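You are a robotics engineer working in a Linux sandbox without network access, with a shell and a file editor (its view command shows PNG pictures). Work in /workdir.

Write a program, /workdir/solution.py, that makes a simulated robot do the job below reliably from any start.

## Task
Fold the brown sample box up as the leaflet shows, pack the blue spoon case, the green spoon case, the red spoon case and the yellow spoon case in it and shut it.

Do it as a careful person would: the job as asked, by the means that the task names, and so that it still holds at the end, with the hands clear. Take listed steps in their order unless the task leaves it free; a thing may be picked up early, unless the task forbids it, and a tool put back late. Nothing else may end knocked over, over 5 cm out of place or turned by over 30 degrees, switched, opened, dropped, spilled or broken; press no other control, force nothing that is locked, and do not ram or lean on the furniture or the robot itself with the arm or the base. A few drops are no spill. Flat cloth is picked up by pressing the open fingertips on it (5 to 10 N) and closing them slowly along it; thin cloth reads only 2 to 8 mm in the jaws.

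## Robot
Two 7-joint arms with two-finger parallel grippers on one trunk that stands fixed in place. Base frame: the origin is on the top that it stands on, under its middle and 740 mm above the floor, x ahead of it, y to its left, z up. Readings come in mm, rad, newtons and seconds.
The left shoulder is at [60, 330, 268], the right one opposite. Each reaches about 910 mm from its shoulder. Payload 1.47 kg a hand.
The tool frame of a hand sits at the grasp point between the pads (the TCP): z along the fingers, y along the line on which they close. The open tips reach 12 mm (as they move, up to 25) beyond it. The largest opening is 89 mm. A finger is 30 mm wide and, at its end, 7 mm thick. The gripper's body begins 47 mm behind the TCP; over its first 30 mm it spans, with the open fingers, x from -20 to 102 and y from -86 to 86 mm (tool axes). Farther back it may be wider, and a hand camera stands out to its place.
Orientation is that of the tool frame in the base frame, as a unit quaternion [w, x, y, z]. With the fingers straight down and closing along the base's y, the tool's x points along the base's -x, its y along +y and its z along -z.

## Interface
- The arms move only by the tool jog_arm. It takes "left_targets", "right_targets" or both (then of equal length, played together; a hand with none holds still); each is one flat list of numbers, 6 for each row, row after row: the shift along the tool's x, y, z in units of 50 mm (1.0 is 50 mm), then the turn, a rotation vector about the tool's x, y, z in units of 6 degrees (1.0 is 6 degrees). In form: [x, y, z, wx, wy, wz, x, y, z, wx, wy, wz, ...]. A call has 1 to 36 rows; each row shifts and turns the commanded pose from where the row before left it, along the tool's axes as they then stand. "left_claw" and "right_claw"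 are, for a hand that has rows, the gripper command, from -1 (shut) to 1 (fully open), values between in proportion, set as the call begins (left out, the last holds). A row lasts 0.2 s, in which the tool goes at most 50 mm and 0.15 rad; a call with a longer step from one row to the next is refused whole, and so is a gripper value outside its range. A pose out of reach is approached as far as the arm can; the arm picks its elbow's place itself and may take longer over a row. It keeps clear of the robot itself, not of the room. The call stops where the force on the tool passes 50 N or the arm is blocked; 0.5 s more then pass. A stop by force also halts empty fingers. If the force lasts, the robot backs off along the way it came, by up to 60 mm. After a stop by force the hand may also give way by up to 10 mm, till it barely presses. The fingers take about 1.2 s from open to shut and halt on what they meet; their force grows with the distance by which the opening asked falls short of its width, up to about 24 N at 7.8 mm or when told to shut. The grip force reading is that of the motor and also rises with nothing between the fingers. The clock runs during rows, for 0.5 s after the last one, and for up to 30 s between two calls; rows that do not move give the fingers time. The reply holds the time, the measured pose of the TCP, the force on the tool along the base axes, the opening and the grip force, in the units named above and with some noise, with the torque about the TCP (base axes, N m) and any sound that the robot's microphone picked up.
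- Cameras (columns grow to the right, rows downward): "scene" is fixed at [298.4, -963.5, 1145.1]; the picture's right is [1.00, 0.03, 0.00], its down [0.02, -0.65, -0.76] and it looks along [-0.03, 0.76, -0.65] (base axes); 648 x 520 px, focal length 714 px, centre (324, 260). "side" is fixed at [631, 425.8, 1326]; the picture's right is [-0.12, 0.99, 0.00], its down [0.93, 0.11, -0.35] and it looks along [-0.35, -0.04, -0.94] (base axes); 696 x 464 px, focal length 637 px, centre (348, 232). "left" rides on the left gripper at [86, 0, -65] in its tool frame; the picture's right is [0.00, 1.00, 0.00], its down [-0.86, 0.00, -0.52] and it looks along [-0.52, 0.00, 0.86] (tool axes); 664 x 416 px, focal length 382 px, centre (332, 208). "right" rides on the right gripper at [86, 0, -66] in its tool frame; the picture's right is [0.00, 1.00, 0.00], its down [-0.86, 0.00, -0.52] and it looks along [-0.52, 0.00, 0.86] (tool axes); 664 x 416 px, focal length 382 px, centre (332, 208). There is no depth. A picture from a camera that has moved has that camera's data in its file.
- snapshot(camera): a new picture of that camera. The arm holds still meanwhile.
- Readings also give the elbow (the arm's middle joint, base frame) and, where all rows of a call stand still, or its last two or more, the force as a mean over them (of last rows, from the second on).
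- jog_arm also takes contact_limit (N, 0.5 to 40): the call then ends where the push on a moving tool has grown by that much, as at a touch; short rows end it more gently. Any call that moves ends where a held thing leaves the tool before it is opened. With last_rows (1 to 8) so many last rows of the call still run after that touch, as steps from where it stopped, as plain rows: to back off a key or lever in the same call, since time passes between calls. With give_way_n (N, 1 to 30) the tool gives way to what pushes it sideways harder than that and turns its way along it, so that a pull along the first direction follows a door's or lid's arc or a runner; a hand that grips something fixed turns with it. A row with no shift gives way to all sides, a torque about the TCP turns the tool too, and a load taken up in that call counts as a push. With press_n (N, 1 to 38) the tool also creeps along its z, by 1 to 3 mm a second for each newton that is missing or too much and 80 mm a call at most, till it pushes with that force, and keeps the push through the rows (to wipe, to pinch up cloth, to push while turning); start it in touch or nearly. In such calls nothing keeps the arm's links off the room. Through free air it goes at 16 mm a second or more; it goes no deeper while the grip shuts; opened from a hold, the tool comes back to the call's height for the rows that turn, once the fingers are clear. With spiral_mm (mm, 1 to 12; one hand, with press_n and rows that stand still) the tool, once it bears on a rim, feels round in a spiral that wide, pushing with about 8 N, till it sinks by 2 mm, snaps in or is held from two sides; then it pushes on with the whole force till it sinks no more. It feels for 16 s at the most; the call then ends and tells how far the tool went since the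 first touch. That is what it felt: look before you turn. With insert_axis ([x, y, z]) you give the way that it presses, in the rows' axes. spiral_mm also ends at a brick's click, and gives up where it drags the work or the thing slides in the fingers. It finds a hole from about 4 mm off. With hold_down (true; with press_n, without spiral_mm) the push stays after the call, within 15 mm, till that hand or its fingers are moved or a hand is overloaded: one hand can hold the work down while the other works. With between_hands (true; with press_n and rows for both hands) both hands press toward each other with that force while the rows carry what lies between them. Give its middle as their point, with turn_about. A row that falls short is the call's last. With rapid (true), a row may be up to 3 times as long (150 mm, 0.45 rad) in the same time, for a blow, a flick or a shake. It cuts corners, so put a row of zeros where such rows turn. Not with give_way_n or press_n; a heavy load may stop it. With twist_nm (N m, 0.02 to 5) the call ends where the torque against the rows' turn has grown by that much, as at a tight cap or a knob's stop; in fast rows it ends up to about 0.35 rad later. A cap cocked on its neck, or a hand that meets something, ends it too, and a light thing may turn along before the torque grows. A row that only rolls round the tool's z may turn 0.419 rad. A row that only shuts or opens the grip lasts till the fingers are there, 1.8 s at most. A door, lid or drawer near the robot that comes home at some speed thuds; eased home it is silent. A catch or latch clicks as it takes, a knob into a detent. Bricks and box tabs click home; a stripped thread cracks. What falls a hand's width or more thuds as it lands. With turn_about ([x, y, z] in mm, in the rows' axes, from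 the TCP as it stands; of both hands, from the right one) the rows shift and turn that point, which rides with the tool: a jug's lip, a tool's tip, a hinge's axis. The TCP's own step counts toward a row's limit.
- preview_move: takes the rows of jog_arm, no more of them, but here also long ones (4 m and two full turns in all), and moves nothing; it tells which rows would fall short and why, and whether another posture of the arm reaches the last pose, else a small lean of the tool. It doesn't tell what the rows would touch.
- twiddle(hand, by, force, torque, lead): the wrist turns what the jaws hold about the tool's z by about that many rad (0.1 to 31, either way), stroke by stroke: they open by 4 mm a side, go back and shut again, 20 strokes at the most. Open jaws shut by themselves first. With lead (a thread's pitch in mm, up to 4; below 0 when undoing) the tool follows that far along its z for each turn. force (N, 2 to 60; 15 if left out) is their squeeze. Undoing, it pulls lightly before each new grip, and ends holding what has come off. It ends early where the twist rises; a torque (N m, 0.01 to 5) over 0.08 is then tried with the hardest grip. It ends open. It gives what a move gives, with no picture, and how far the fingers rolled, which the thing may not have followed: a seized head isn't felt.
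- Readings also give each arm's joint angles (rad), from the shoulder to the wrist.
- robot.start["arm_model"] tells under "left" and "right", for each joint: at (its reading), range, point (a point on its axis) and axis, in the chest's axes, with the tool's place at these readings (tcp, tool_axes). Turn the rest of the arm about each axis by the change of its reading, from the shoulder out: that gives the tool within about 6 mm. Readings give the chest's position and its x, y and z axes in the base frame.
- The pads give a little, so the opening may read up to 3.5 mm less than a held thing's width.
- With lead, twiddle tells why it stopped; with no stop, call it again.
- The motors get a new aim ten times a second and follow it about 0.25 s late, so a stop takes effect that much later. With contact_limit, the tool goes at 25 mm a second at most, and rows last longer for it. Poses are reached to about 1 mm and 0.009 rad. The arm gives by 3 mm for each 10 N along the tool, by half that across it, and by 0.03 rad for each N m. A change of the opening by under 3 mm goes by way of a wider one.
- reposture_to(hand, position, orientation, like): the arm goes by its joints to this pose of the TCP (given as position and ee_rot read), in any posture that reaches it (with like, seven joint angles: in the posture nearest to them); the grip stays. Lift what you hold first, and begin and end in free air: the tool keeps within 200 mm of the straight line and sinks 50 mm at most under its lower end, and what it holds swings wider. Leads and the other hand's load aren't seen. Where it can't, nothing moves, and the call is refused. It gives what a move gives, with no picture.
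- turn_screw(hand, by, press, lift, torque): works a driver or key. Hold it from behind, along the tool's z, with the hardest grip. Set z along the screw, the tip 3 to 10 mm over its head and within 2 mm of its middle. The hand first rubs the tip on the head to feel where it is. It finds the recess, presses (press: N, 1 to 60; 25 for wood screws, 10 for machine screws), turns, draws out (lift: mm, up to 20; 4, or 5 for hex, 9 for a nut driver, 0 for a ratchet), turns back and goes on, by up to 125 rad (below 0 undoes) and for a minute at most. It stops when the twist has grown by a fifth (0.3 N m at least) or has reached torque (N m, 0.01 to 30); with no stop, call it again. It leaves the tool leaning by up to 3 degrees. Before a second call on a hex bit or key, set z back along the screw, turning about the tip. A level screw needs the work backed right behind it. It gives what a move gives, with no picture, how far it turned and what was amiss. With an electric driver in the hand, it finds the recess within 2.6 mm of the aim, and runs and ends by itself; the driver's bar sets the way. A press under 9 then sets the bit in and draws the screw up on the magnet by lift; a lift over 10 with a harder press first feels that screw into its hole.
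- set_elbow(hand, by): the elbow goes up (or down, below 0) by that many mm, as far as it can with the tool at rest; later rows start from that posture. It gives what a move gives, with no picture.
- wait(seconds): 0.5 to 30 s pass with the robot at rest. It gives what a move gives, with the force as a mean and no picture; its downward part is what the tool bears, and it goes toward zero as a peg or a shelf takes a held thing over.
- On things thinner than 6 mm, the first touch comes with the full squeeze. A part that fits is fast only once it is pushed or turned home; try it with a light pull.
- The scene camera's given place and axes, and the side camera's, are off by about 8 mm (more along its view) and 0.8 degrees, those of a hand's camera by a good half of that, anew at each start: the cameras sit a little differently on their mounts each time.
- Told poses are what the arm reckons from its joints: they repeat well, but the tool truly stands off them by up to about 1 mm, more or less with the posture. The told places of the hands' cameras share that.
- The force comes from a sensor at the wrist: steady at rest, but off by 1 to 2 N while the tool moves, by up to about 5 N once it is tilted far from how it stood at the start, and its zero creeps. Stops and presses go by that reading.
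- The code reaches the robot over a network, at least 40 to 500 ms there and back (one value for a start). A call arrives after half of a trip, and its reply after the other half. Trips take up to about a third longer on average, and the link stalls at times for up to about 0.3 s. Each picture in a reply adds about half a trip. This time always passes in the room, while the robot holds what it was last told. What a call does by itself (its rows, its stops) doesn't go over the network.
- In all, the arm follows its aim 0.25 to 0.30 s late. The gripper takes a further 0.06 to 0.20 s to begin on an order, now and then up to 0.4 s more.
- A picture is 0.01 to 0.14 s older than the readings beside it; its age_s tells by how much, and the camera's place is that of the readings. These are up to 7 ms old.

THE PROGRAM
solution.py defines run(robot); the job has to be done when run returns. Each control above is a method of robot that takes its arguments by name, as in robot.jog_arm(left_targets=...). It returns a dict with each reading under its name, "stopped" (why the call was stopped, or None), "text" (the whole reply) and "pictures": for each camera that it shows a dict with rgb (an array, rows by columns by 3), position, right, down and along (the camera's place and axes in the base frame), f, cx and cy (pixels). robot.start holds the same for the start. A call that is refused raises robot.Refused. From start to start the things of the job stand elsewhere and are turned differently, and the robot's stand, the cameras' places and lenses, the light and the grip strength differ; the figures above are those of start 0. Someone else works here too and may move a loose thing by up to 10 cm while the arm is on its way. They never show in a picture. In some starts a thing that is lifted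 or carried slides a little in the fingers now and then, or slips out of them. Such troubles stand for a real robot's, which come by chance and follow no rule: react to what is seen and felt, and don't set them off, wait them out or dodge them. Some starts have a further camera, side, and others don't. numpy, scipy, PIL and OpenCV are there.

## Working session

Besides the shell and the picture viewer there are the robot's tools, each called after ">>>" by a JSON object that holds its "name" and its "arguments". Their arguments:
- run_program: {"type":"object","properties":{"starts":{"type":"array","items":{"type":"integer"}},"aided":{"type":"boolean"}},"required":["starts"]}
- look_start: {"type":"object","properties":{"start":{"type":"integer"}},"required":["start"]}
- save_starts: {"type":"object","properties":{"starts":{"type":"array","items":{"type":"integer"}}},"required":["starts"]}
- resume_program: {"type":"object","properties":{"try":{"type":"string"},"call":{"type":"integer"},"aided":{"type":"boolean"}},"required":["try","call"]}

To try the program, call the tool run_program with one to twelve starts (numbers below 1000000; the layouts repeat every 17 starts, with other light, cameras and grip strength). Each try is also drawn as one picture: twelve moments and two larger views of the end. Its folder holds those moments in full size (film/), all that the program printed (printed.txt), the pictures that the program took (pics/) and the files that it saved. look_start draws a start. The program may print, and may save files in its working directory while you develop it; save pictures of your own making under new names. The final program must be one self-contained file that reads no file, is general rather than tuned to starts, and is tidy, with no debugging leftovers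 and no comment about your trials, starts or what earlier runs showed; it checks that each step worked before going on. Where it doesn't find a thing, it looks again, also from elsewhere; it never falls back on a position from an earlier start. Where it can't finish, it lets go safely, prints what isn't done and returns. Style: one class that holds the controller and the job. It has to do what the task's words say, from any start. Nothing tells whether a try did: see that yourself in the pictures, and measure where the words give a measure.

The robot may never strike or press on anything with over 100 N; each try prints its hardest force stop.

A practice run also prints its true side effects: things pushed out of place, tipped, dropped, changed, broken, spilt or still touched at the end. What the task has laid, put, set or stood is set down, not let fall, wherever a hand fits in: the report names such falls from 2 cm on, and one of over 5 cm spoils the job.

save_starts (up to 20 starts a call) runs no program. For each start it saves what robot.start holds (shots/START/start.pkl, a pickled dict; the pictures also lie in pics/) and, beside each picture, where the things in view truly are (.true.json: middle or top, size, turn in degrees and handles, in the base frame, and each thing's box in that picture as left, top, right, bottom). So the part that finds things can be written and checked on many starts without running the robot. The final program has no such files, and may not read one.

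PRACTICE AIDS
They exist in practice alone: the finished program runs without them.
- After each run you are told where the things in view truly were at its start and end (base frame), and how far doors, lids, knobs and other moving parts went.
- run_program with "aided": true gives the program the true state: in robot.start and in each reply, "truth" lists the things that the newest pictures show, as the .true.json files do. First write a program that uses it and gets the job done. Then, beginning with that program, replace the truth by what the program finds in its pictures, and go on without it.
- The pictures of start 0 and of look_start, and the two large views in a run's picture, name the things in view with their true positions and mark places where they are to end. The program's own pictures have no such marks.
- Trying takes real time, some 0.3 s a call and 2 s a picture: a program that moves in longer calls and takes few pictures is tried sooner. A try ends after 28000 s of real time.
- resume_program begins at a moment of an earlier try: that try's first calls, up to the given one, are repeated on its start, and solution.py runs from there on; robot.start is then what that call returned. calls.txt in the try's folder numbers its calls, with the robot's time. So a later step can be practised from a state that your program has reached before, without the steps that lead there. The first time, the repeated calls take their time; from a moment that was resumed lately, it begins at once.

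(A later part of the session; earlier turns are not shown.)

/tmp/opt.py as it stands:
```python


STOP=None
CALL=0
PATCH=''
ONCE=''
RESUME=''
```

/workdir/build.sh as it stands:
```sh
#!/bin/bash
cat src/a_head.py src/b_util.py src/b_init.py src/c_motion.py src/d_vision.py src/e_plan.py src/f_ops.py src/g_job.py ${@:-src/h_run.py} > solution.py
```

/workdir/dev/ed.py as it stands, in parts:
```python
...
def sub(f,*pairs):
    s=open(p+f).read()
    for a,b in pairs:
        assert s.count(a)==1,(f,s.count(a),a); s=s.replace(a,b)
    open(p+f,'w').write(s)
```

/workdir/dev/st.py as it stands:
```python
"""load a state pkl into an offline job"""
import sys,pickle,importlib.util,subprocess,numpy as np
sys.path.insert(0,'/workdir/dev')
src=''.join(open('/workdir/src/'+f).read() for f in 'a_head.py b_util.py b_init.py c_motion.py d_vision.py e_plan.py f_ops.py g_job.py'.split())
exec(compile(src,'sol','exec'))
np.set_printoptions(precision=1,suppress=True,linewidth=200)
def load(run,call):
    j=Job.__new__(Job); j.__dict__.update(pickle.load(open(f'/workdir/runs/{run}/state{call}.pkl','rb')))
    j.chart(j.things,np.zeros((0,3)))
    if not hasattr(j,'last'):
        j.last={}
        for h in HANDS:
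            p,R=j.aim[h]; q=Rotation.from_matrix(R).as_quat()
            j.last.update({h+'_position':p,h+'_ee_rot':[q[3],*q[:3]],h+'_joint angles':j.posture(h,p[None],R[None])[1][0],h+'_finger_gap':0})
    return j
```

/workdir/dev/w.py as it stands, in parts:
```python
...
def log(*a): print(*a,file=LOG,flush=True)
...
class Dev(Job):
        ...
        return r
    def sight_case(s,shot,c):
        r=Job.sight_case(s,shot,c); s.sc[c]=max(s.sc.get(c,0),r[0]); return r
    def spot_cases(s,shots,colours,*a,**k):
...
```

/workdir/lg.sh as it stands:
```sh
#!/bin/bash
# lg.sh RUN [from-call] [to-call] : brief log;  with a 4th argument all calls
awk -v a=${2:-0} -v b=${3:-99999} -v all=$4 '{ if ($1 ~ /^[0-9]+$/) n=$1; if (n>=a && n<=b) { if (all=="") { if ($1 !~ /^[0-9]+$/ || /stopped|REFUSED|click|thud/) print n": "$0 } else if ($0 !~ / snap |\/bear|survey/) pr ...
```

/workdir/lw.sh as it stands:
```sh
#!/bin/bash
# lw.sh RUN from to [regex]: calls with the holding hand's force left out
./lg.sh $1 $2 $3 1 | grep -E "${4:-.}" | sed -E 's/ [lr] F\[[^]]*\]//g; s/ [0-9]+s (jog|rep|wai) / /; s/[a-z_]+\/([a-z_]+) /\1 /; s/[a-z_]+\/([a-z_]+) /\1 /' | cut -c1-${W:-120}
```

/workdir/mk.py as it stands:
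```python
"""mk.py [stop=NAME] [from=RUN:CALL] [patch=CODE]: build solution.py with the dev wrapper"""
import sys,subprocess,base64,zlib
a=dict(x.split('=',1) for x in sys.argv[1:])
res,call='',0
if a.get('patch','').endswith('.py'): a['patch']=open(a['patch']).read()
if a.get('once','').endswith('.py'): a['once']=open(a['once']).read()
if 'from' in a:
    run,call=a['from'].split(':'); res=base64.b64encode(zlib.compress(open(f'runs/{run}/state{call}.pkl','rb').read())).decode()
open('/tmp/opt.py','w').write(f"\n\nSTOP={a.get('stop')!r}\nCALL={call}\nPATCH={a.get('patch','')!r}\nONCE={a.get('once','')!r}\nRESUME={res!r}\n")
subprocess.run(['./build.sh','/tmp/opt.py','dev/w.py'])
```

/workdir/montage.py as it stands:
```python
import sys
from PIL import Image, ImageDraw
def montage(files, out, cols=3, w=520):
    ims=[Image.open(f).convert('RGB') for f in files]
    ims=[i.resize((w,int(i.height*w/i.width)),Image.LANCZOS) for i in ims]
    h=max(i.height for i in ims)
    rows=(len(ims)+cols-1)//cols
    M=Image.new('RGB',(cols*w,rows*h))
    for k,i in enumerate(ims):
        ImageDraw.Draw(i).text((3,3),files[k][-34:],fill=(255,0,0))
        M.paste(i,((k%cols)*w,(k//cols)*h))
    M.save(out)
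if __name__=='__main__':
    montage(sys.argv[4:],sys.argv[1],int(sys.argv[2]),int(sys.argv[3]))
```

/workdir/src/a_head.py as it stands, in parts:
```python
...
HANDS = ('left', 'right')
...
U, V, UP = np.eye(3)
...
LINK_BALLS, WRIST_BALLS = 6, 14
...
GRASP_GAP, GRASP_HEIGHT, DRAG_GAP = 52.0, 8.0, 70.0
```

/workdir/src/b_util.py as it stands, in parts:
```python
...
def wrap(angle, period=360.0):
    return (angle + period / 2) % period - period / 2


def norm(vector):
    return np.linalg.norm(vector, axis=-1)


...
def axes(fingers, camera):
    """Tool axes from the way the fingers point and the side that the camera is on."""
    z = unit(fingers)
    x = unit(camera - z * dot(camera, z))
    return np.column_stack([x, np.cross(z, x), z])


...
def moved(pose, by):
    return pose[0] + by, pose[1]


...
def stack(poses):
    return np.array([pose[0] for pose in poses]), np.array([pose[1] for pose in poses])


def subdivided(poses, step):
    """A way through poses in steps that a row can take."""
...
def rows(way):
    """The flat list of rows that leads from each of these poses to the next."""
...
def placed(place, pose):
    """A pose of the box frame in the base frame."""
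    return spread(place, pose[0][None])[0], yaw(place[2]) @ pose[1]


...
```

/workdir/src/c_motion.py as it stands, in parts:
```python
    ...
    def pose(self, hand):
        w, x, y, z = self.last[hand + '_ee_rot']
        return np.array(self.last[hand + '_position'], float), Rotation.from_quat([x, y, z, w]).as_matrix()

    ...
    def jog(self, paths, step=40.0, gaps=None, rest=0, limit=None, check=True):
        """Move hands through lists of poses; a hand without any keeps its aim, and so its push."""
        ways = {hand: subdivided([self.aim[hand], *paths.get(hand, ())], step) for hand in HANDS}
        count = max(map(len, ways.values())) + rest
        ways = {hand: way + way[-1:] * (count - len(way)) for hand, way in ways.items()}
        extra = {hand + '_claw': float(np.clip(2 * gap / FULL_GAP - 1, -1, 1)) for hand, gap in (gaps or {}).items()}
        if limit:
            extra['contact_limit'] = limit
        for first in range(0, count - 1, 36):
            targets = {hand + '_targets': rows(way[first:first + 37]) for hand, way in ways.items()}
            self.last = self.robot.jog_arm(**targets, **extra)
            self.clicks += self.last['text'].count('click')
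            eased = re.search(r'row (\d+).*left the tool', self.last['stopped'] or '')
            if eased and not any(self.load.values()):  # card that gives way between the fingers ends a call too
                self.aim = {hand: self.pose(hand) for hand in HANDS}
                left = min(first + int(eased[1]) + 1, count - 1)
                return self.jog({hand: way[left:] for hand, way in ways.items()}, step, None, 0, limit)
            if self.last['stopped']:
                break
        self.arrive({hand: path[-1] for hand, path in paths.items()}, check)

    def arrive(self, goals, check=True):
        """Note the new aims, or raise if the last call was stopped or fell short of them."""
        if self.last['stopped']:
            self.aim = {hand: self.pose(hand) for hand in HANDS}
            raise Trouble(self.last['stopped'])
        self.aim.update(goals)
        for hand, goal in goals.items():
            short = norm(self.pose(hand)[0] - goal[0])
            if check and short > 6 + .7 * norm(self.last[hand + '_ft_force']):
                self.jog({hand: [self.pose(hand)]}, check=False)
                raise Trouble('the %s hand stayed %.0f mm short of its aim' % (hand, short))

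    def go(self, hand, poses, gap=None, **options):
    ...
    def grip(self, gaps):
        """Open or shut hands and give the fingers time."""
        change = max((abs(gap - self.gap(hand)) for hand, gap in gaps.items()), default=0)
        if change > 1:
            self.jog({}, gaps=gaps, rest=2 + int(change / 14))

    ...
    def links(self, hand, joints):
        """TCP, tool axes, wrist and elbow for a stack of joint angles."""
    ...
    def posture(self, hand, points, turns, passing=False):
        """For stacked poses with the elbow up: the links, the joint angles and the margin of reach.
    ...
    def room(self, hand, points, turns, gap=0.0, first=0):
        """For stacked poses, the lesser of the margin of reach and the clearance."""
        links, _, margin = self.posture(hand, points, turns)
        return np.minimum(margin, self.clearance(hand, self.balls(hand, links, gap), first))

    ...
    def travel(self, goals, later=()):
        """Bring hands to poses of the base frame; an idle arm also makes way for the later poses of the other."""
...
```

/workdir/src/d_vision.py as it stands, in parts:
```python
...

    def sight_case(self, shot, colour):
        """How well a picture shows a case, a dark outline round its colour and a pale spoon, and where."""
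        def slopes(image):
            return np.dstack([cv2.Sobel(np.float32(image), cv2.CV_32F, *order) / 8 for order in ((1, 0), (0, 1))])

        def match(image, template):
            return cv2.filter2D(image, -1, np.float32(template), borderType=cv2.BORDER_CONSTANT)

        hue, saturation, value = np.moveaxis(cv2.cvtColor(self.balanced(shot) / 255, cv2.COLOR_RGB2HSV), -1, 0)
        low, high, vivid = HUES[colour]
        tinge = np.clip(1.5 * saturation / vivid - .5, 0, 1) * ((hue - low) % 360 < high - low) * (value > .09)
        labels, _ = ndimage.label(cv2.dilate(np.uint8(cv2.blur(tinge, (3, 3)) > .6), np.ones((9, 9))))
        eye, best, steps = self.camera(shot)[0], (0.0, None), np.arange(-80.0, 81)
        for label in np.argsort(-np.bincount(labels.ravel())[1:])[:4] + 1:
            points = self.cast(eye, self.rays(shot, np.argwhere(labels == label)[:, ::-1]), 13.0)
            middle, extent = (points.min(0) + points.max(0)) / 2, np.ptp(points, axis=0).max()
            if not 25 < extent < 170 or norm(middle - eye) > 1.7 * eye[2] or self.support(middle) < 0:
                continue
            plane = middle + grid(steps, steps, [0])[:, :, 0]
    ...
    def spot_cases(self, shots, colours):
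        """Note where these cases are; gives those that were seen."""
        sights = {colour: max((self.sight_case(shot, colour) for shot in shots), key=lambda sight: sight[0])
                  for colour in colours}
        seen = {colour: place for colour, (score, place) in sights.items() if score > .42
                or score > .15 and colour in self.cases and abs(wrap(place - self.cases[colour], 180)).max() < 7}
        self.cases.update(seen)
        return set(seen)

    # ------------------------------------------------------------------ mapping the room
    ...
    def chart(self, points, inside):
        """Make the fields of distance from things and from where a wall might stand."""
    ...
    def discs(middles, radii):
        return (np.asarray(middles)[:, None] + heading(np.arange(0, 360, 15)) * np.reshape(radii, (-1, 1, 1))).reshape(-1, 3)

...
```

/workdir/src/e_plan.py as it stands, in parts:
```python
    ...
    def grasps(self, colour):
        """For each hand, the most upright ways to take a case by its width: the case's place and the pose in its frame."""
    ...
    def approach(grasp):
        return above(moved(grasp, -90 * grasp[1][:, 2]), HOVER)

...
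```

```bash
cd /workdir && for r in 8:328 2:357 4:350 13:704; do s=${r%:*}; c=${r#*:}; echo "-- $s"; W=130 ./lw.sh 066_start$s $c $((c+62)) 'prise|lift_front|descend L \[1[45]|descend R \[1[45]|roll_front'; done; W=130 ./lw.sh 066_start0 284 346 'prise|lift_front|roll_front|TROU|TRU'
```

```text
-- 8
329 travel L [180.2 -15.1 125.] F[-0. -0.1 0.] g0.0 
330 travel R [-31.1 47.7 125.1] F[0.1 0.1 -0.2] g0.0 
333 descend R [-31.5 48.4 124.9] F[0.1 -0. -0.1] g0.0 
334 descend R [-30.5 48. 32.9] F[0. 0.2 0.2] g0.0 
335 press R [-30. 47.5 27.9] F[-0.2 -0.3 2.5] g0.0 
342 descend L [177.4 -14.9 125.2] F[-0.1 0. 0.] g0.0 
343 descend L [177.1 -15.3 29.2] F[0.5 0.1 0.1] g0.0 
344 catch_edge L [176.9 -15.5 24.4] F[0.4 -0.2 0.7] g0.0 
345 catch_edge L [176.9 -15.5 24.4] F[0.2 0.5 3.2] g0.0 
346 catch_edge L [170.9 -15.6 24.3] F[2.2 -0.4 2.5] g0.0 
347 catch_edge L [169.7 -15.9 24.3] F[8.8 -1.2 2.3] g0.0 
348 catch_edge L [169.2 -16.5 24.5] F[11.6 -1.3 2.1] g0.0 
349 prise L [168.3 -16.7 32.4] F[11.6 -3.1 0.5] g0.0 
350 prise L [166.1 -16.9 42.1] F[11.6 -2.3 1.5] g0.0 
351 prise L [160.5 -16.7 53.9] F[13.3 -2.1 4.] g0.0 
352 prise L [149.7 -16.7 64.7] F[7.7 -2.6 3.9] g0.0 
353 leave_edge L [157.8 -15.1 73.8] F[0.2 -0. 0.2] g0.0 
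354 leave_edge L [178.4 -15.4 69.5] F[0.3 0.1 0.1] g0.0 
355 lift_front L [148.1 -29.8 64.5] F[0.3 -0.1 0.] g59.6 
356 descend 
357 descend L [148.7 -29.9 26.4] F[0. 0.1 -0.1] g59.6 
358 lift_front L [117. -31.7 34.4] F[7. -1.1 2.8] g61.2 
359 lift_front L [113.8 -29.6 39.2] F[-2.9 1.8 2.7] g3.2 
360 lift_front L [68.5 -29.1 84.8] F[4. 3.3 -3.1] g3.2 
361 lift_front L [70.6 -30.3 95.7] F[0.7 -0.7 0.1] g40.0 
362 lift_front L [84.3 -29.5 135.1] F[-0.2 0.3 0.] g40.0 
363 roll_front L [166.4 -29.6 83.6] F[0.2 -0.4 0.3] g40.0 
364 roll_front L [57.8 -30.3 86.9] F[0.3 0.1 4.6] g40.0 
367 steer L [53.6 -30.5 78.4] F[-1. 1.2 6.4] g40.5 
368 steer L [52.9 -30.5 66.1] F[-0.3 -0.9 4.7] g40.0 
369 steer L [49.4 -30.8 58.] F[-3.9 3.2 10.3] g41.6 
370 steer L [52.6 -30.5 49.] F[-1.9 -1.7 6.6] g35.6 
371 steer L [54.7 -28.9 41.1] F[-1.9 -1. 3.8] g29.3 
372 steer L [54.7 -29.2 32.9] F[-1.8 0.1 3.7] g29.3 
373 roll_front L [59.9 -29.9 32.2] F[4.3 3.3 7.6] g16.8 
374 roll_front L [62.6 -30. 32.3] F[1.1 -1. -3.6] g9.7 
375 grip L [62.8 -30.1 33.3] F[0.1 -0.2 0.] g24.4 
376 let_go L [62.9 -29.8 43.7] F[0.1 -0.2 -0.1] g24.4 
377 rise L [63.5 -29.9 126.3] F[0.2 -0.1 0.] g24.4 
378 grip L [63.6 -30. 126.2] F[0.1 -0. -0.1] g0.0 
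380 descend L [62.7 -29.6 126.4] F[0. 0. -0.1] g0.0 
381 descend L [62.6 -30.2 84.3] F[-0.1 -0.2 0.2] g0.0 
382 press L [62.9 -30.1 79.] F[-0. -0.1 0.] g0.0 
388 let_go L [62.4 -31. 74.1] F[-1.3 0.1 3.] g0.0 R [-32. 46.2 27.] F[4.1 -2.4 8.1] g0.0 
-- 2
358 travel R [179.9 -14.7 124.7] F[0.3 -0.4 0.1] g0.0 
359 travel L [-30.8 48.3 124.1] F[-0.5 -0.2 -0.1] g0.0 
362 descend L [-31.7 47.7 124.4] F[-0.2 -0.4 -0.6] g0.0 
363 descend L [-30.1 48.6 32.1] F[-0.4 0.2 0.2] g0.0 
364 press L [-30.2 48. 27.3] F[0.1 -0.7 2.3] g0.0 
370 descend R [177.1 -15.3 124.9] F[0.2 -0.1 0.1] g0.0 
371 descend R [177.1 -15.5 29.] F[-0.1 0. 0.] g0.0 
372 catch_edge R [177.6 -15.4 24.7] F[-0.7 -0.1 2.1] g0.0 
373 catch_edge R [171.1 -15.9 24.8] F[2. -0.6 2.4] g0.0 
374 catch_edge R [170.6 -15.9 24.8] F[5.9 -0.6 0.5] g0.0 
375 catch_edge R [170.1 -16.1 25.4] F[8. -1.2 -0.1] g0.0 
376 catch_edge R [169.8 -16.4 25.7] F[9.3 -2.2 0.3] g0.0 
377 catch_edge R [169.5 -16.7 26.7] F[9.8 -1.5 0.3] g0.0 
378 catch_edge R [169.2 -16.8 26.5] F[11.1 -2.4 0.] g0.0 
379 prise R [168.2 -16.7 34.8] F[10.5 -2.9 0.7] g0.0 
380 prise R [165.7 -16.9 44.5] F[11.1 -4.3 1.7] g0.0 
381 prise R [159.9 -16.7 56.3] F[11.7 -3.7 3.4] g0.0 
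382 prise R [147.4 -16.2 66.6] F[7.1 -2.6 4.2] g0.0 
383 leave_edge R [152.6 -15.8 72.9] F[-0. 0.1 0.2] g0.0 
384 leave_edge R [179.9 -15.3 70.] F[0.1 -0. -0.1] g0.0 
385 lift_front R [149. -30.6 64.7] F[0.1 0. -0.1] g60.4 
386 descend 
387 descend R [148.9 -30.5 25.6] F[-0.2 -0.2 0.] g60.4 
388 lift_front R [120.3 -29. 36.7] F[6.8 -0.1 3.6] g62.0 
389 lift_front R [114.3 -29.2 38.8] F[-2.2 1.7 1.7] g3.3 
390 lift_front R [68.2 -30.2 85.9] F[3.8 -0.3 -5.5] g3.3 
391 lift_front R [71.6 -30. 94.6] F[0.7 0.1 -0.2] g39.9 
392 lift_front R [83.9 -30.5 134.5] F[-0.1 0.2 -0.3] g39.9 
393 roll_front R [166.2 -30.2 82.9] F[-0.1 0. 0.2] g39.9 
394 roll_front R [59.5 -29.5 86.9] F[0. 0. 6.2] g40.3 
397 steer R [55.3 -29.4 78.] F[-0.8 1.3 6.8] g40.3 
398 steer R [52.9 -29.6 67.1] F[-2.4 2.2 11.1] g41.2 
399 steer R [48.4 -29.4 57.3] F[-5.6 3.5 10.7] g43.2 
400 steer R [52.1 -32. 44.7] F[-2.6 1.3 2.9] g35.3 
401 steer R [53.3 -31.2 41.1] F[-0.8 1. 1.] g30.4 stopped in row 3 (right hand): the held thing left the tool
402 steer L [-28.1 43.5 26.] F[-3. 2.2 22.8] g0.0 R [56. -31.3 39.5] F[-2.3 -0.7 3.3] g29.7 
403 steer R [56. -29.2 32.4] F[-1.3 -0.5 4.8] g29.7 
404 roll_front R [61.1 -29.4 32.1] F[-2.6 2.7 5.8] g16.5 
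405 roll_front R [63.8 -29.9 32.] F[-1.9 4.6 -2.6] g9.6 
406 grip R [63.8 -29.9 32.1] F[0.1 0.3 0.] g24.4 
407 let_go R [64.6 -30.8 42.7] F[-0.1 0.3 0.2] g24.4 
408 rise R [64.1 -30.9 125.9] F[-0.1 0.5 0.2] g24.4 
409 grip R [64.2 -30.8 125.9] F[0.1 0.3 0.2] g0.0 
411 descend R [63.8 -29.8 126.] F[0. 0.4 0.1] g0.0 
412 descend R [64.2 -30.1 83.8] F[0.2 0.1 0.2] g0.0 
413 press R [63.7 -30.3 78.2] F[-0.1 -0. 0.1] g0.0 
418 let_go L [-34.9 48.6 26.9] F[3.3 -1. 6.4] g0.0 R [64.5 -29.7 75.1] F[0.3 0.7 2.9] g0.0 
-- 4
351 travel L [25.9 -56.6 189.4] F[0. -0.2 -0.3] g0.0 
352 travel L [179.5 15. 189.8] F[0.1 0.1 0.2] g0.0 
353 travel L [179.5 14.9 125.] F[0. 0. 0.2] g0.0 
354 travel R [-31.2 -48.5 125.4] F[-0.2 -0.1 -0.1] g0.0 
357 descend R [-30.8 -47.9 125.4] F[0.1 0.2 0.1] g0.0 
358 descend R [-30.2 -48.4 33.1] F[-0.2 -0. -0.5] g0.0 
359 press R [-30.3 -47.8 27.5] F[-1. 0.8 3.1] g0.0 
363 descend L [177.5 15. 125.2] F[0. -0.2 -0.2] g0.0 
364 descend L [177.5 15.5 28.8] F[0. -0.1 0.7] g0.0 
365 catch_edge L [177.3 15.2 23.7] F[0. 0. 0.5] g0.0 
366 catch_edge L [177.4 15.3 23.7] F[0.2 0.1 0.4] g0.0 
367 catch_edge L [177.2 15.1 23.7] F[0.6 0.6 3.] g0.0 
368 catch_edge L [173.3 15.2 23.6] F[7.8 -0.8 5.3] g0.0 
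369 catch_edge L [172.4 15.8 23.8] F[11.2 -0.7 6.6] g0.0 
370 prise L [171.1 17. 29.6] F[7.9 0.8 0.3] g0.0 
371 prise L [168.5 17.5 38.8] F[10.5 0.3 1.3] g0.0 
372 prise L [163.4 18. 50.4] F[12.5 1.4 3.2] g0.0 
373 prise L [152.2 17.5 62.4] F[8.3 3.5 4.1] g0.0 
374 leave_edge L [159.2 15.3 71.9] F[0. 0. 0.2] g0.0 
375 leave_edge L [179.5 15.2 70.] F[0.2 0.1 0.2] g0.0 
376 lift_front L [148.4 30.8 64.8] F[0.4 0.2 0.1] g59.5 
377 descend 
378 descend L [149.1 30.4 26.3] F[-0.1 0.1 0.4] g59.5 
379 lift_front L [124.7 36.5 30.3] F[18.1 6.4 5.] g63.2 
380 lift_front L [113.1 28. 41.8] F[-1.6 -1.8 4.1] g4.5 
381 lift_front L [67.7 26.6 90.8] F[5.7 -8.1 7.5] g4.0 
382 lift_front L [71.5 30.4 95.8] F[0.3 0.4 0.3] g40.0 
383 lift_front L [85. 31. 135.] F[-0.4 -0.2 0.1] g40.0 
384 roll_front L [167.4 30.8 82.6] F[-0. 0.3 0.] g40.0 
385 roll_front L [57.6 29.7 88.5] F[-0.3 0.1 5.9] g40.0 
387 steer L [53.1 29.5 81.2] F[-1.9 -1.2 8.3] g40.5 
388 steer L [53. 29.3 67.7] F[-1.1 -2.5 6.3] g40.5 
389 steer L [51.2 30.3 57.3] F[-0.8 -2. 5.7] g40.5 
390 steer L [52.3 31.7 48.4] F[-1.1 -0.4 4.4] g34.5 
391 steer L [53.6 30.4 41.8] F[-2.6 1.6 3.4] g29.2 
392 steer L [54.2 29.1 34.7] F[-3.3 0.4 5.1] g29.2 
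393 roll_front L [57.7 28. 35.6] F[-0.4 -2.4 9.2] g18.5 
394 roll_front L [61.7 28.6 35.6] F[-1.8 -3.7 3.1] g10.0 
395 grip L [61.6 28.5 35.6] F[-0.4 0.1 0.] g24.5 
396 let_go L [63.2 30.6 43.7] F[-0.2 0.1 0.] g24.5 
397 rise L [63.8 30.6 127.1] F[-0.2 -0.1 -0.2] g24.5 
398 grip L [63.9 30.6 126.9] F[-0.2 -0.2 0.] g0.0 
400 descend L [64.1 30.8 126.8] F[-0.2 -0.3 0.4] g0.0 
401 descend L [63.9 30.2 85.] F[0.1 0.1 0.1] g0.0 
402 press L [63.5 30.5 78.9] F[0.2 0.4 -0.3] g0.0 
408 let_go L [62.7 30.3 73.3] F[0.8 0.3 3.1] g0.0 R [-34.4 -44.3 27.5] F[0.8 -0.3 1.] g0.0 
-- 13
720 grip L [287.5 -97.3 250.6] F[0.3 0.1 -0.2] g0.0 R [29.8 -91.6 269.6] F[0.1 -0.2 -0.3] g0.0 
721 travel R [7. -123.3 249.4] F[-0.2 0.2 -0.2] g0.0 
722 travel L [200.8 43.5 124.9] F[0.4 0.1 -0.1] g0.0 
723 travel L [-31.8 48.1 124.8] F[0.9 -0.1 0.3] g0.0 
724 travel R [179.3 -14.7 124.6] F[0.1 0.3 0.2] g0.0 
727 descend L [-30.9 47.8 125.1] F[0.6 -0.3 0.5] g0.0 
728 descend L [-30. 48. 34.5] F[0.1 0.2 -0.4] g0.0 
729 press L [-29.8 48.2 28.6] F[-0.1 0.1 0.] g0.0 
734 descend R [177.1 -14.5 125.2] F[-0.1 -0. -0.1] g0.0 
735 descend R [177.2 -14.8 29.3] F[0.3 0.4 -0.2] g0.0 
736 catch_edge R [177. -15. 24.7] F[-0.1 -0. 0.] g0.0 
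737 catch_edge R [178. -14.7 24.6] F[0.4 0.1 1.5] g0.0 
738 catch_edge R [171.8 -15. 24.5] F[1.8 0.4 2.9] g0.0 
739 catch_edge R [170.4 -16.1 24.7] F[4.9 0.1 1.] g0.0 
740 catch_edge R [169. -16.9 24.6] F[7. -0.8 0.4] g0.0 
741 catch_edge R [168.1 -17.6 24.7] F[8.1 -0.9 0.] g0.0 
742 catch_edge R [167.6 -17.9 25.3] F[9. -1.7 -0.2] g0.0 
743 catch_edge R [166.9 -18.1 26.2] F[10.1 -1.7 0.] g0.0 
744 catch_edge R [166.7 -18.2 26.2] F[9.9 -1.8 0.4] g0.0 
745 catch_edge R [166.6 -18.2 26.1] F[10.4 -1.7 0.1] g0.0 
746 prise R [165.4 -18.2 34.1] F[10.5 -2.6 0.7] g0.0 
747 prise R [162.9 -18.7 44.] F[10.6 -2.3 1.4] g0.0 
748 prise R [157.1 -18.5 56.7] F[11.6 -2.9 3.] g0.0 
749 prise R [145.2 -18. 66.1] F[7.5 -2.3 3.5] g0.0 
750 leave_edge R [150. -15.3 72.4] F[0.4 0.2 -0.2] g0.0 
751 leave_edge R [179.6 -14.8 69.5] F[0.3 0.3 -0.1] g0.0 
752 lift_front R [149.3 -29.8 64.8] F[0.3 0.3 -0.1] g59.6 
753 descend 
754 descend R [149.5 -30. 26.4] F[0.2 0.2 1.1] g59.6 
755 lift_front R [125.5 -31.4 39.7] F[11.8 -1.3 4.6] g61.9 
756 lift_front R [113. -29.1 40.2] F[-6.1 0.8 5.1] g3.1 
757 lift_front R [70.4 -29.4 87.1] F[4. 3.2 -2.] g3.1 
758 lift_front R [71.4 -30.4 94.9] F[0.4 -0.3 0.1] g39.9 
759 lift_front R [84.9 -29.9 135.3] F[-0.1 -0.1 0.4] g39.9 
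760 roll_front R [167.1 -29.9 83.5] F[0.2 -0.2 0.6] g39.9 
761 roll_front R [59.6 -29.9 88.] F[0. -1.6 6.3] g40.3 
763 steer R [55.3 -29.9 78.4] F[-0.9 -1.2 7.4] g40.7 
764 steer R [52.4 -29.5 67.4] F[0.6 -1.5 7.9] g41.2 
765 steer R [50.5 -29.7 59.1] F[-1.6 -0.7 11.4] g42.8 
766 steer R [49.1 -30.3 49.4] F[0.5 0.1 -0.2] g33.2 stopped in row 3 (right hand): the held thing left the tool
 TRU ERR [0.6 -1.8 0.1] tilt 0 LS=77 LBE=84 LFE=81 FW=2 WT=31 RS=74 RBE=91 RFE=66 IW=9
286 descend R [-31.3 -48.4 125.] F[0. 0.3 0.1] g0.0 
287 descend R [-30.5 -48.4 32.7] F[0.6 -0.8 0.1] g0.0 
288 press R [-30.4 -48.1 27.3] F[-0.4 -0.4 1.4] g0.0 
 TRU ERR [0.4 -0.3 0.] tilt 0 LS=78 LBE=84 LFE=81 FW=2 WT=31 RS=74 RBE=91 RFE=66 IW=9
293 descend L [177.6 14.6 125.1] F[0. 0. -0.3] g0.0 
294 descend L [177.7 14.8 29.2] F[0. 0. 0.2] g0.0 
295 catch_edge L [178.3 15.4 24.9] F[-0.1 -0.1 0.1] g0.0 
296 catch_edge L [178.1 15.2 24.9] F[1.2 0.8 3.3] g0.0 
297 catch_edge L [172.1 14.7 24.6] F[2.4 0.1 4.1] g0.0 
298 catch_edge L [169. 14.6 24.7] F[2.5 0.3 4.4] g0.0 
299 catch_edge L [166. 14.3 24.6] F[3. 0.4 4.1] g0.0 
300 catch_edge L [163.2 14.8 24.7] F[4.3 -0. 4.2] g0.0 
301 catch_edge L [160.6 14.8 24.6] F[5.2 -0.4 4.6] g0.0 
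302 catch_edge L [159.1 15.1 25.4] F[8.3 -0.7 8.3] g0.0 
303 catch_edge L [158.6 15.3 25.7] F[8.5 -1. 8.9] g0.0 
304 catch_edge L [157.4 15.1 26.5] F[9.5 -0.5 10.7] g0.0 
305 prise L [153.9 15.5 32.] F[1.8 -1.1 0.4] g0.0 
306 prise L [149.6 15. 41.3] F[1. 0.1 -0.7] g0.0 
307 leave_edge L [159.8 15.2 50.8] F[0.4 0.2 0.] g0.0 
308 leave_edge L [179.9 15.2 69.5] F[0.2 0.6 -0.1] g0.0 
309 descend L [177.7 15.4 69.6] F[0.2 0.4 -0.2] g0.0 
310 descend L [178.2 15.3 28.1] F[-0.3 -0.3 0.3] g0.0 
311 catch_edge L [177.9 14.7 24.7] F[0.4 0.6 3.1] g0.0 
312 catch_edge L [172.1 14.7 24.7] F[2.5 -0.6 3.8] g0.0 
313 catch_edge L [169.3 14.8 24.6] F[2.5 -0.3 4.6] g0.0 
314 catch_edge L [166.3 14.5 24.7] F[2.3 -0.2 3.8] g0.0 
315 catch_edge L [163. 15.1 24.6] F[4.2 -0.3 4.5] g0.0 
316 catch_edge L [160.7 14.8 24.8] F[4.6 -0.9 4.4] g0.0 
317 catch_edge L [158.2 14.8 25.8] F[8.1 -0.4 9.2] g0.0 
318 catch_edge L [157. 15. 26.6] F[9.7 0. 11.7] g0.0 
319 catch_edge L [154.8 15. 27.6] F[11.9 0.6 16.3] g0.0 
320 prise L [152.7 14.8 29.4] F[4.8 -0.3 5.5] g0.0 
321 prise L [148.6 15.4 37.1] F[1.9 -0.7 0.8] g0.0 
322 prise L [140.8 14.7 48.3] F[1. -0.8 -0.3] g0.0 
323 leave_edge L [151.7 15. 57.7] F[0.4 -0. 0.3] g0.0 
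324 leave_edge L [180.3 14.9 68.7] F[-0.2 -0.5 0.5] g0.0 
325 descend L [177.8 15.2 68.7] F[-0.4 -0.3 0.4] g0.0 
326 descend L [178. 15.2 27.9] F[0.4 0.3 -0.3] g0.0 
327 catch_edge L [178.3 15.2 24.8] F[1.9 1.7 6.2] g0.0 
328 catch_edge L [171.8 14.8 24.6] F[4.7 -0.2 7.2] g0.0 
329 catch_edge L [170.8 14.6 24.7] F[5.2 -0.2 7.7] g0.0 
330 catch_edge L [168.7 14.4 24.4] F[4.5 0.1 7.5] g0.0 
331 catch_edge L [167. 14.8 24.6] F[4.9 0.3 7.6] g0.0 
332 catch_edge L [165.4 14.5 24.5] F[4.8 0.7 7.3] g0.0 
333 catch_edge L [163.8 14.6 24.5] F[5.9 0.2 7.5] g0.0 
334 catch_edge L [162.6 14.8 24.7] F[6.7 0.3 7.5] g0.0 
335 catch_edge L [161.7 14.5 24.6] F[6.7 0. 7.7] g0.0 
336 prise L [156.8 15. 34.] F[1.6 -0. 0.] g0.0 
337 prise L [149.4 15.5 44.9] F[1.2 0. -0.3] g0.0 
338 leave_edge L [159.3 14.6 54.7] F[0.4 0.3 -0.6] g0.0 
339 leave_edge L [180.3 14.9 68.6] F[0.2 -0. -0.2] g0.0 
!! TROUBLE front wall the edge slips off the fingers
```

```bash
cd /workdir && grep -n "snap" runs/066_start0/log.txt | awk -F: '{print $2}' | awk '$1>225 && $1<285' | head -20; ls runs/066_start0/pics | sed -n '60,100p' | tr '\n' ' '; cat pic.py
```

```text
227 snap left settle/look/snap
228 snap right settle/look/snap
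231 snap left confirm/look/snap
232 snap right confirm/look/snap
238 snap left confirm/look/snap
279 snap left locate/look/snap
280 snap right locate/look/snap
284 snap left confirm/look/snap
063_right.png 065_right.json 065_right.png 068_right.json 068_right.png 070_right.json 070_right.png 072_right.json 072_right.png 075_right.json 075_right.png 093_right.json 093_right.png 099_left.json 099_left.png 100_right.json 100_right.png 107_right.json 107_right.png 128_left.json 128_left.png 129_right.json 129_right.png 132_left.json 132_left.png 133_right.json 133_right.png 142_left.json 142_left.png 161_left.json 161_left.png 162_right.json 162_right.png 165_left.json 165_left.png 166_right.json 166_right.png 172_right.json 172_right.png 180_left.json 180_left.png """pic.py RUN cols call...: montage of the pictures of these snapshot calls -> v/m.png"""
import sys,glob,re,subprocess
run=sys.argv[1]
snaps=[int(l.split()[0]) for l in open(f'runs/{run}/log.txt') if re.match(r'\d+ snap',l)]
files=[f for f in sorted(glob.glob(f'runs/{run}/pics/*.png'),key=lambda f:(int(f.split('/')[-1].split('_')[0]),f)) if not f.split('/')[-1].startswith('000')]
files=files[-len(snaps):]
subprocess.run(['python','montage.py','v/m.png',sys.argv[2],'664']+[files[snaps.index(int(c))] for c in sys.argv[3:]])
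```

```bash
cd /workdir && cat dev/ed.py; python montage.py v/m.png 2 664 runs/066_start4/pics/737_left.png shots/2/pics/000_scene.png; grep -n -i "slip\|fell\|drop" runs/066_start4/printed.txt | head; ls shots/2 shots/2/pics
```

```text
p='/workdir/src/'
def sub(f,*pairs):
    s=open(p+f).read()
    for a,b in pairs:
        assert s.count(a)==1,(f,s.count(a),a); s=s.replace(a,b)
    open(p+f,'w').write(s)
shots/2:
pics
start.pkl

shots/2/pics:
000_left.json
000_left.png
000_left.true.json
000_right.json
000_right.png
000_right.true.json
000_scene.json
000_scene.png
000_scene.true.json
000_side.json
000_side.png
000_side.true.json
```

View /workdir/v/m.png

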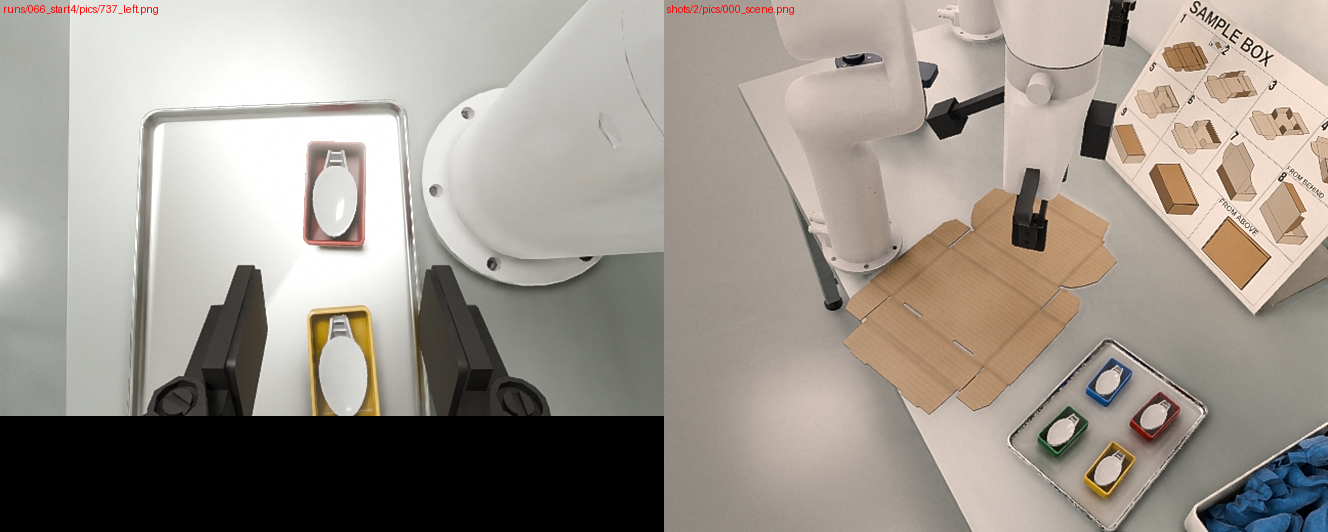

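```bash
cd /workdir && cp -r src src_066 && cat > /tmp/e1.py <<'EOF'
exec(open('dev/ed.py').read())
sub('d_vision.py',
("    def sight_case(self, shot, colour):\n", "    def sight_case(self, shot, colour, strength=1.0):\n"),
("np.clip(1.5 * saturation / vivid - .5, 0, 1)", "np.clip(1.5 * saturation / (vivid * strength) - .5, 0, 1)"),
('''        """Note where these cases are; gives those that were seen."""
        sights = {colour: max((self.sight_case(shot, colour) for shot in shots), key=lambda sight: sight[0])
                  for colour in colours}
        seen = {colour: place for colour, (score, place) in sights.items() if score > .42
                or score > .15 and colour in self.cases and abs(wrap(place - self.cases[colour], 180)).max() < 7}
        self.cases.update(seen)
        return set(seen)
''','''        """Note where these cases are and give those that were seen; in its known place a case may be pale with glare."""
        seen = set()
        for colour in colours:
            for strength in (1.0, .35)[:1 + (colour in self.cases)]:
                score, place = max((self.sight_case(shot, colour, strength) for shot in shots), key=lambda s: s[0])
                known = score > .15 and colour in self.cases and abs(wrap(place - self.cases[colour], 180)).max() < 7
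                if known or score * strength > .42:
                    self.cases[colour] = place
                    seen.add(colour)
                    break
        return seen
'''))
sub('c_motion.py',
("                self.jog({hand: [self.pose(hand)]}, check=False)\n",
 "                self.jog({hand: [self.pose(hand)]}, check=False)\n                self.aim[hand] = self.pose(hand)\n"))
EOF
python /tmp/e1.py; sed -i 's/def sight_case(s,shot,c):/def sight_case(s,shot,c,*a):/; s/r=Job.sight_case(s,shot,c);/r=Job.sight_case(s,shot,c,*a);/' dev/w.py
cat > dev/g1.py <<'EOF'
from st import *
import json
from PIL import Image
j=load('066_start4',676)
def shot(f,hand):
    p=json.load(open(f+'.json')); 
    return SimpleNamespace(hand=hand,rgb=np.array(Image.open(f+'.png').convert('RGB')),eye=np.array(p['position'],float),f=p['f'],axes=np.column_stack([p['right'],p['down'],p['along']]),centre=np.array([p['cx'],p['cy']])-.5,warmth=None)
print(open('/workdir/runs/066_start4/pics/737_left.json').read()[:600])
s=shot('/workdir/runs/066_start4/pics/737_left','left')
print(j.cases)
for k in (1,.6,.45,.35,.25): print(k,j.sight_case(s,'red',k),j.sight_case(s,'yellow',k))
EOF
cd dev && python g1.py; cd ..; ./lg.sh 066_start4 676 720 1 | cut -c1-220 | head -70
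```

```text
{"position": [179.4, 370.4, 230.9], "right": [-0.9946, 0.1034, -0.0009], "down": [0.1024, 0.983, -0.1528], "along": [-0.0149, -0.1521, -0.9882], "f": 381.6, "cx": 332.0, "cy": 208.0, "age_s": 0.033}
{'red': array([174.5, 327.1,  84. ]), 'yellow': array([182., 425.,  90.]), 'blue': array([269.9, -55. ,  18. ]), 'green': array([249.4,  -5.9,  18. ])}
1 (0.0, None) (np.float32(0.61299396), array([183.8, 420.9,  87. ]))
0.6 (np.float32(0.5360142), array([177.5, 326.9,  81. ])) (np.float32(0.60316), array([184. , 420.7,  87. ]))
0.45 (np.float32(0.66512364), array([177.8, 326.5,  81. ])) (np.float32(0.6047467), array([184.1, 420.7,  87. ]))
0.35 (np.float32(0.67096597), array([177.6, 326.2,  81. ])) (np.float32(0.6046882), array([184.3, 420.7,  87. ]))
0.25 (np.float32(0.67547166), array([178.3, 326.4,  81. ])) (np.float32(0.6046882), array([184.3, 420.7,  87. ]))
 CASE green [249.4 -5.9 18.] 0.48 true ([252.0, -4.0, 13.0], -161.0, 0)
== STEP red call 676 try 0 t 1138 real 1976
677 1141s jog pack/grip L [22.9 -42.6 125.1] F[-0.3 -0.4 -0.8] g0.0 R [-221.6 -0.9 197.9] F[-0.2 0.1 0.4] g0.0 
678 1144s rep pack/travel L [423.5 -102.1 124.9] F[-0.2 -0.5 -0.3] g0.0 
679 1147s jog pack/grip L [423.2 -102.1 124.8] F[-0.2 -0.6 -0.4] g52.5 
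 CASE red None 0.00 true ([177.0, 326.0, 14.0], 82.0, 0)
!! TROUBLE red the red case is not where it was
681 1148s jog locate/overlook L [423.5 -101.8 270.2] F[-0.3 -0.6 -0.3] g52.5 
682 1149s jog locate/overlook 
 FIT 0.84 [222.9 -36.9 108.4] LS=90 LFE=90 LBE=90 RS=90 RFE=90 RBE=90 FW=90 WT=90 IW=90 LW=83 RW=84 FL=74
 TRU ERR [-0.8 0.4 -0.6] tilt 0 FW=89 LFE=90 WT=84 IW=95 LS=89 RFE=90 LBE=82 RS=89 LW=81 RBE=91 RW=83 FL=74
== STEP red call 684 try 1 t 1149 real 1990
685 1152s rep find_cases/travel R [-5.1 -132.2 270.] F[-0.2 0.2 -0.2] g0.0 
 CASE red [175. 328.1 81.] 0.53 true ([177.0, 326.0, 14.0], 82.0, 0)
687 1156s jog pack/grip L [423. -97.3 270.] F[-0. -0.3 -0.1] g0.0 R [-5.8 -132.2 270.] F[-0.2 0.2 -0.1] g0.0 
688 1157s rep pack/travel L [422.1 -101.6 124.9] F[-0.1 -0.3 0.] g0.0 
689 1160s jog pack/grip L [422.4 -102. 125.1] F[0. -0.5 -0.5] g52.5 
 CASE red None 0.00 true ([177.0, 326.0, 14.0], 82.0, 0)
!! TROUBLE red the red case is not where it was
691 1161s jog locate/overlook L [422.1 -101.3 270.] F[-0.3 -0.9 -0.3] g52.5 
692 1162s jog locate/overlook 
 FIT 0.91 [222.6 -36.1 108.5] LS=90 LFE=90 LBE=90 RS=90 RFE=90 RBE=90 FW=90 WT=90 IW=90 LW=84 RW=88 FL=74
 TRU ERR [-0. 0.4 -0.5] tilt 0 FW=89 LFE=90 WT=84 IW=95 LS=89 RFE=90 LBE=82 RS=89 LW=81 RBE=91 RW=83 FL=74
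== STEP red call 694 try 2 t 1162 real 2006
695 1164s jog find_cases/travel R [-5.1 -132.2 270.] F[-0. 0.2 -0.1] g0.0 
 CASE red [174.2 328.5 81.] 0.54 true ([177.0, 326.0, 14.0], 82.0, 0)
697 1167s jog pack/grip L [421.3 -101.9 269.9] F[-0.3 -0.5 -0.5] g0.0 R [-5.2 -132.2 270.] F[-0.2 0.4 0.1] g0.0 
698 1174s rep pack/travel L [293.7 -53. 124.6] F[0.1 -0.3 -1.] g0.0 
699 1176s jog pack/grip L [293.8 -53.1 125.7] F[-0.1 -0.4 -1.] g52.5 
 CASE red [176.5 327.4 81.] 0.79 true ([177.0, 326.0, 14.0], 82.0, 0)
701 1178s jog pack L [324.4 -63.3 69.4] F[-0.6 -0.4 -0.5] g52.5 
702 1179s jog pack/arrive L [318.8 -61.6 79.7] F[-0.5 -0.3 -0.3] g52.5 
!! TROUBLE red the left hand stayed 12 mm short of its aim
 TEXT left joints allow a turn about the tool's z of: [4.712, -0.524] | right joints allow a turn about the tool's z of: [1.571, -4.363] | stops so far: 1, the hardest at 50 N
 ARM left [179.9 285.7 79.7] x [0.2 0.7 0.6] q [0.9 -0.4 0. 3. -0.3 1.2 2.5] el [15.9 386. 556.9] model el [20.1 388.3 557.3]
 ARM right [349.7 0.9 270.] x [0.9 -0.5 -0.] q [0.8 -0.1 0.1 2.1 0. 1.2 1.4] el [69.1 -317.2 565.1] model el [70.2 -318.2 565.4]
703 1180s jog withdraw/let_go L [312.4 -59.8 87.1] F[-0.1 0.1 -0.6] g52.5 
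704 1181s jog withdraw/let_go/arrive L [306.8 -58. 97.4] F[-0.2 -0.2 -0.8] g52.5 
705 1183s jog locate/overlook L [307.2 -58.1 279.9] F[-0.3 -0.2 -1.4] g52.5 
706 1184s jog locate/overlook/arrive L [301. -57. 290.2] F[0. -0.2 -1.] g52.5 
END t 1184 real 2033
```

```bash
cd /workdir && cat > dev/g2.py <<'EOF'
from st import *
s=pickle.load(open('/workdir/shots/4/start.pkl','rb'))
print(s['arm_model']['left']['range'])
j=load('066_start4',694)
np.set_printoptions(precision=2)
for q4 in (2.7,2.8,2.9,3.0,3.05,3.1):
    p,R,w,e=j.links('left',np.array([.9,-.4,0,q4,-.3,1.2,2.5])); print(q4,norm(w-j.shoulder['left']),p,w)
for h,case,taken,held in j.grasps('red'):
    pose=placed(case,taken); L,q,m=j.posture(h,*stack([pose,j.approach(pose)])); print(h,case,pose[0],pose[1][:,2],q,m,norm(L[2]-j.shoulder[h]),L[2])
EOF
cd dev && python g2.py; cd ..; grep -n "^701\|^702\|^700" runs/066_start4/calls.txt | cut -c1-400
```

```text
[[-3.05433, 3.05433], [-2.02458, 2.05949], [-3.05433, 3.05433], [-0.05236, 3.15905], [-3.05433, 3.05433], [-1.65806, 3.10669], [-3.05433, 3.05433]]
2.7 [269.45] [[250.94 185.71 136.79]] [[209.89 141.09 388.01]]
2.8 [240.28] [[223.85 219.85 109.19]] [[198.36 155.61 358.21]]
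2.9 [210.74] [[195.18 255.97  86.07]] [[185.04 172.4  330.41]]
3.0 [181.] [[165.23 293.73  67.68]] [[170.06 191.28 304.88]]
3.05 [166.13] [[149.86 313.09  60.31]] [[162.   201.44 293.06]]
3.1 [151.33] [[134.28 332.73  54.19]] [[153.58 212.05 281.89]]
700:700 1176.4 s snapshot
701:701 1178.5 s jog_arm
702:702 1179.4 s jog_armTraceback (most recent call last):
  File "/workdir/dev/g2.py", line 8, in <module>
    for h,case,taken,held in j.grasps('red'):
                             ~~~~~~~~^^^^^^^
  File "sol", line 1005, in grasps
KeyError: 'red'
```

```bash
cd /workdir && cat > dev/g3.py <<'EOF'
from st import *
j=load('066_start4',676)
np.set_printoptions(precision=2)
for c in ('red','yellow'):
  for h,case,taken,held in j.grasps(c):
    pose=placed(case,taken); L,q,m=j.posture(h,*stack([pose,moved(pose,-30*pose[1][:,2]),j.approach(pose)])); print(c,h,'z',pose[1][:,2],'x',pose[1][:,0],'q',q[0],'m',m,'span',norm(L[2]-j.shoulder[h]), j.room(h,*stack([pose]),GRASP_GAP,LINK_BALLS))
EOF
cd dev && python g3.py; cd ..
cat > /tmp/probe.py <<'EOF'
j.place=np.array([300.,-100,0]); j.chart(np.zeros((0,3)),j.discs(np.array([[300,300,0],[300,-300,0]]),450))
j.grip(dict.fromkeys(HANDS,GRASP_GAP))
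j.travel({'right':(np.array([330,-330,250.]),axes(-UP,U))})
for x,y,a in ((177,326,82),(190,326,82)):
  j.cases['red']=np.array([x,y,a],float)
  for h,case,taken,held in j.grasps('red'):
    pose=placed(case,taken); app=moved(j.approach(pose),UP*20)
    L,q,m=j.posture(h,*stack([pose]))
    log('GRASP',x,h,pose[1][:,2],pose[1][:,0],'span',norm(L[2]-j.shoulder[h]),'q',q)
    try:
        j.travel({h:app})
        way=subdivided([app,j.approach(pose),pose],15)
        r.preview_move(**{h+'_targets':rows(way)})
    except Trouble as e: log('T',e)
raise KeyboardInterrupt
EOF
python mk.py patch=/tmp/probe.py
```

```text
red left z [-0.07  0.65 -0.76] x [-0.19 -0.76 -0.63] q [ 0.83 -0.28  0.    3.06 -0.47  1.02 -0.53] m [12.6  30.   80.69] span [162.6  180.   230.69] [12.47]
red left z [-0.07 -0.64 -0.77] x [-0.08 -0.76  0.64] q [-0.81 -0.33  0.    3.09  0.48  1.02 -2.87] m [2.66 4.99 7.99] span [154.31 171.52 222.39] [2.66]
red left z [-0.07  0.65 -0.76] x [0.19 0.76 0.63] q [ 0.83 -0.28  0.    3.06 -0.47  1.02  2.61] m [12.6  30.   34.29] span [162.6  180.   230.69] [12.47]
red left z [-0.2  -0.62 -0.76] x [ 0.03 -0.78  0.63] q [-0.69 -0.24  0.    3.02  0.42  1.03 -2.64] m [25.86 28.07 31.31] span [175.86 193.91 244.59] [19.37]
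yellow left z [-0.14 -0.26 -0.96] x [-0.04  0.97 -0.25] q [-0.76 -0.45  0.    3.08  0.13  0.79  0.72] m [ 7.04 21.93 63.54] span [157.04 171.93 213.54] [7.04]
yellow left z [-0.14 -0.26 -0.96] x [ 0.04 -0.97  0.25] q [-0.76 -0.45  0.    3.08  0.13  0.79 -2.42] m [ 7.04 21.93 49.29] span [157.04 171.93 213.54] [7.04]
```

>>> {"name": "run_program", "arguments": {"starts": [4], "aided": true}}

```text
start 4: the program did not end by itself; ended at 22 s after 10 calls; force stops 0; side effects: none; picture: runs/067_start4/film.png
truly, at the start (base frame, mm): brown sample box middle [153.0, 76.0, 2.0], turned 109.0 degrees; blue spoon case middle [251.0, 322.0, 14.0], turned 89.0 degrees; brown sample box inside top [152.0, 76.0, 3.0], turned 109.0 degrees; green spoon case middle [257.0, 419.0, 14.0], turned 84.0 degrees; red spoon case middle [177.0, 326.0, 14.0], turned 82.0 degrees; yellow spoon case middle [183.0, 424.0, 14.0], turned 88.0 degrees; blue t-shirt middle [-31.0, 651.0, 22.0], its own corners (two of the hem, then the upper outer ends) [[-190.0, 760.0, 40.0], [80.0, 751.0, 34.0], [126.0, 628.0, 20.0], [-169.0, 605.0, 36.0]], the middle of its top edge [4.0, 526.0, 44.0], 23% lying open; laundry basket middle [-35.0, 650.0, 25.0], turned 90.0 degrees; brown sample box inner wall middle [289.0, 123.0, 2.0], turned to 0.0 degrees (shut 90.0, open 0.0); brown sample box wall top middle [264.0, 115.0, 2.0], turned to -0.0 degrees (shut 90.0, open 0.0); brown sample box left front ear middle [278.0, -2.0, 2.0], turned to -0.0 degrees (shut 90.0, open 0.0); brown sample box front wall middle [239.0, 106.0, 2.0], turned to -0.0 degrees (shut 90.0, open 0.0); steel tray middle [217.0, 373.0, 6.0], turned 86.0 degrees; brown sample box left side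 middle [191.0, -32.0, 2.0], turned to 0.0 degrees (shut 90.0, open 0.0); brown sample box right front ear middle [203.0, 215.0, 2.0], turned to -0.0 degrees (shut 90.0, open 0.0); brown sample box right side middle [116.0, 185.0, 2.0], turned to 0.0 degrees (shut 90.0, open 0.0)
truly, at the end (base frame, mm): brown sample box middle [153.0, 76.0, 2.0], turned 109.0 degrees; blue spoon case middle [251.0, 322.0, 14.0], turned 89.0 degrees; brown sample box inside top [152.0, 76.0, 3.0], turned 109.0 degrees; green spoon case middle [257.0, 419.0, 14.0], turned 84.0 degrees; red spoon case middle [177.0, 326.0, 14.0], turned 82.0 degrees; yellow spoon case middle [183.0, 424.0, 14.0], turned 88.0 degrees; steel tray middle [217.0, 373.0, 6.0], turned 86.0 degrees; brown sample box right front ear middle [203.0, 215.0, 2.0], turned to -0.0 degrees (shut 90.0, open 0.0); brown sample box right side middle [116.0, 185.0, 2.0], turned to 0.0 degrees (shut 90.0, open 0.0); brown sample box inner wall middle [289.0, 123.0, 2.0], turned to 0.0 degrees (shut 90.0, open 0.0); brown sample box wall top middle [264.0, 115.0, 2.0], turned to -0.0 degrees (shut 90.0, open 0.0); brown sample box front wall middle [239.0, 106.0, 2.0], turned to -0.0 degrees (shut 90.0, open 0.0); brown sample box right back ear middle [31.0, 156.0, 2.0], turned to 0.0 degrees (shut 90.0, open 0.0); blue t-shirt middle [-31.0, 651.0, 22.0], its own corners (two of the hem, then the upper outer ends) [[-190.0, 760.0, 40.0], [80.0, 751.0, 34.0], [126.0, 628.0, 20.0], [-169.0, 605.0, 36.0]], the middle of its top edge [4.0, 526.0, 44.0], 23% lying open; laundry basket middle [-35.0, 650.0, 25.0], turned 90.0 degrees; brown sample box back wall middle [68.0, 47.0, 2.0], turned to -0.0 degrees (shut 90.0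, open 0.0)
truly, parts that move: brown sample box inner wall turns from 90 (shut) to 0 (open) degrees: 0 at the start, 0 to 0 on the way, 0 at the end; brown sample box wall top turns from 90 (shut) to 0 (open) degrees: -0 at the start, -0 to -0 on the way, -0 at the end; brown sample box left front ear turns from 90 (shut) to 0 (open) degrees: -0 at the start, -0 to -0 on the way, -0 at the end; brown sample box front wall turns from 90 (shut) to 0 (open) degrees: -0 at the start, -0 to -0 on the way, -0 at the end; brown sample box left side turns from 90 (shut) to 0 (open) degrees: 0 at the start, 0 to 0 on the way, 0 at the end; brown sample box right front ear turns from 90 (shut) to 0 (open) degrees: -0 at the start, -0 to -0 on the way, -0 at the end; brown sample box right side turns from 90 (shut) to 0 (open) degrees: 0 at the start, 0 to 0 on the way, 0 at the end; brown sample box left back ear turns from 90 (shut) to 0 (open) degrees: 0 at the start, 0 to 0 on the way, 0 at the end
stopped
```

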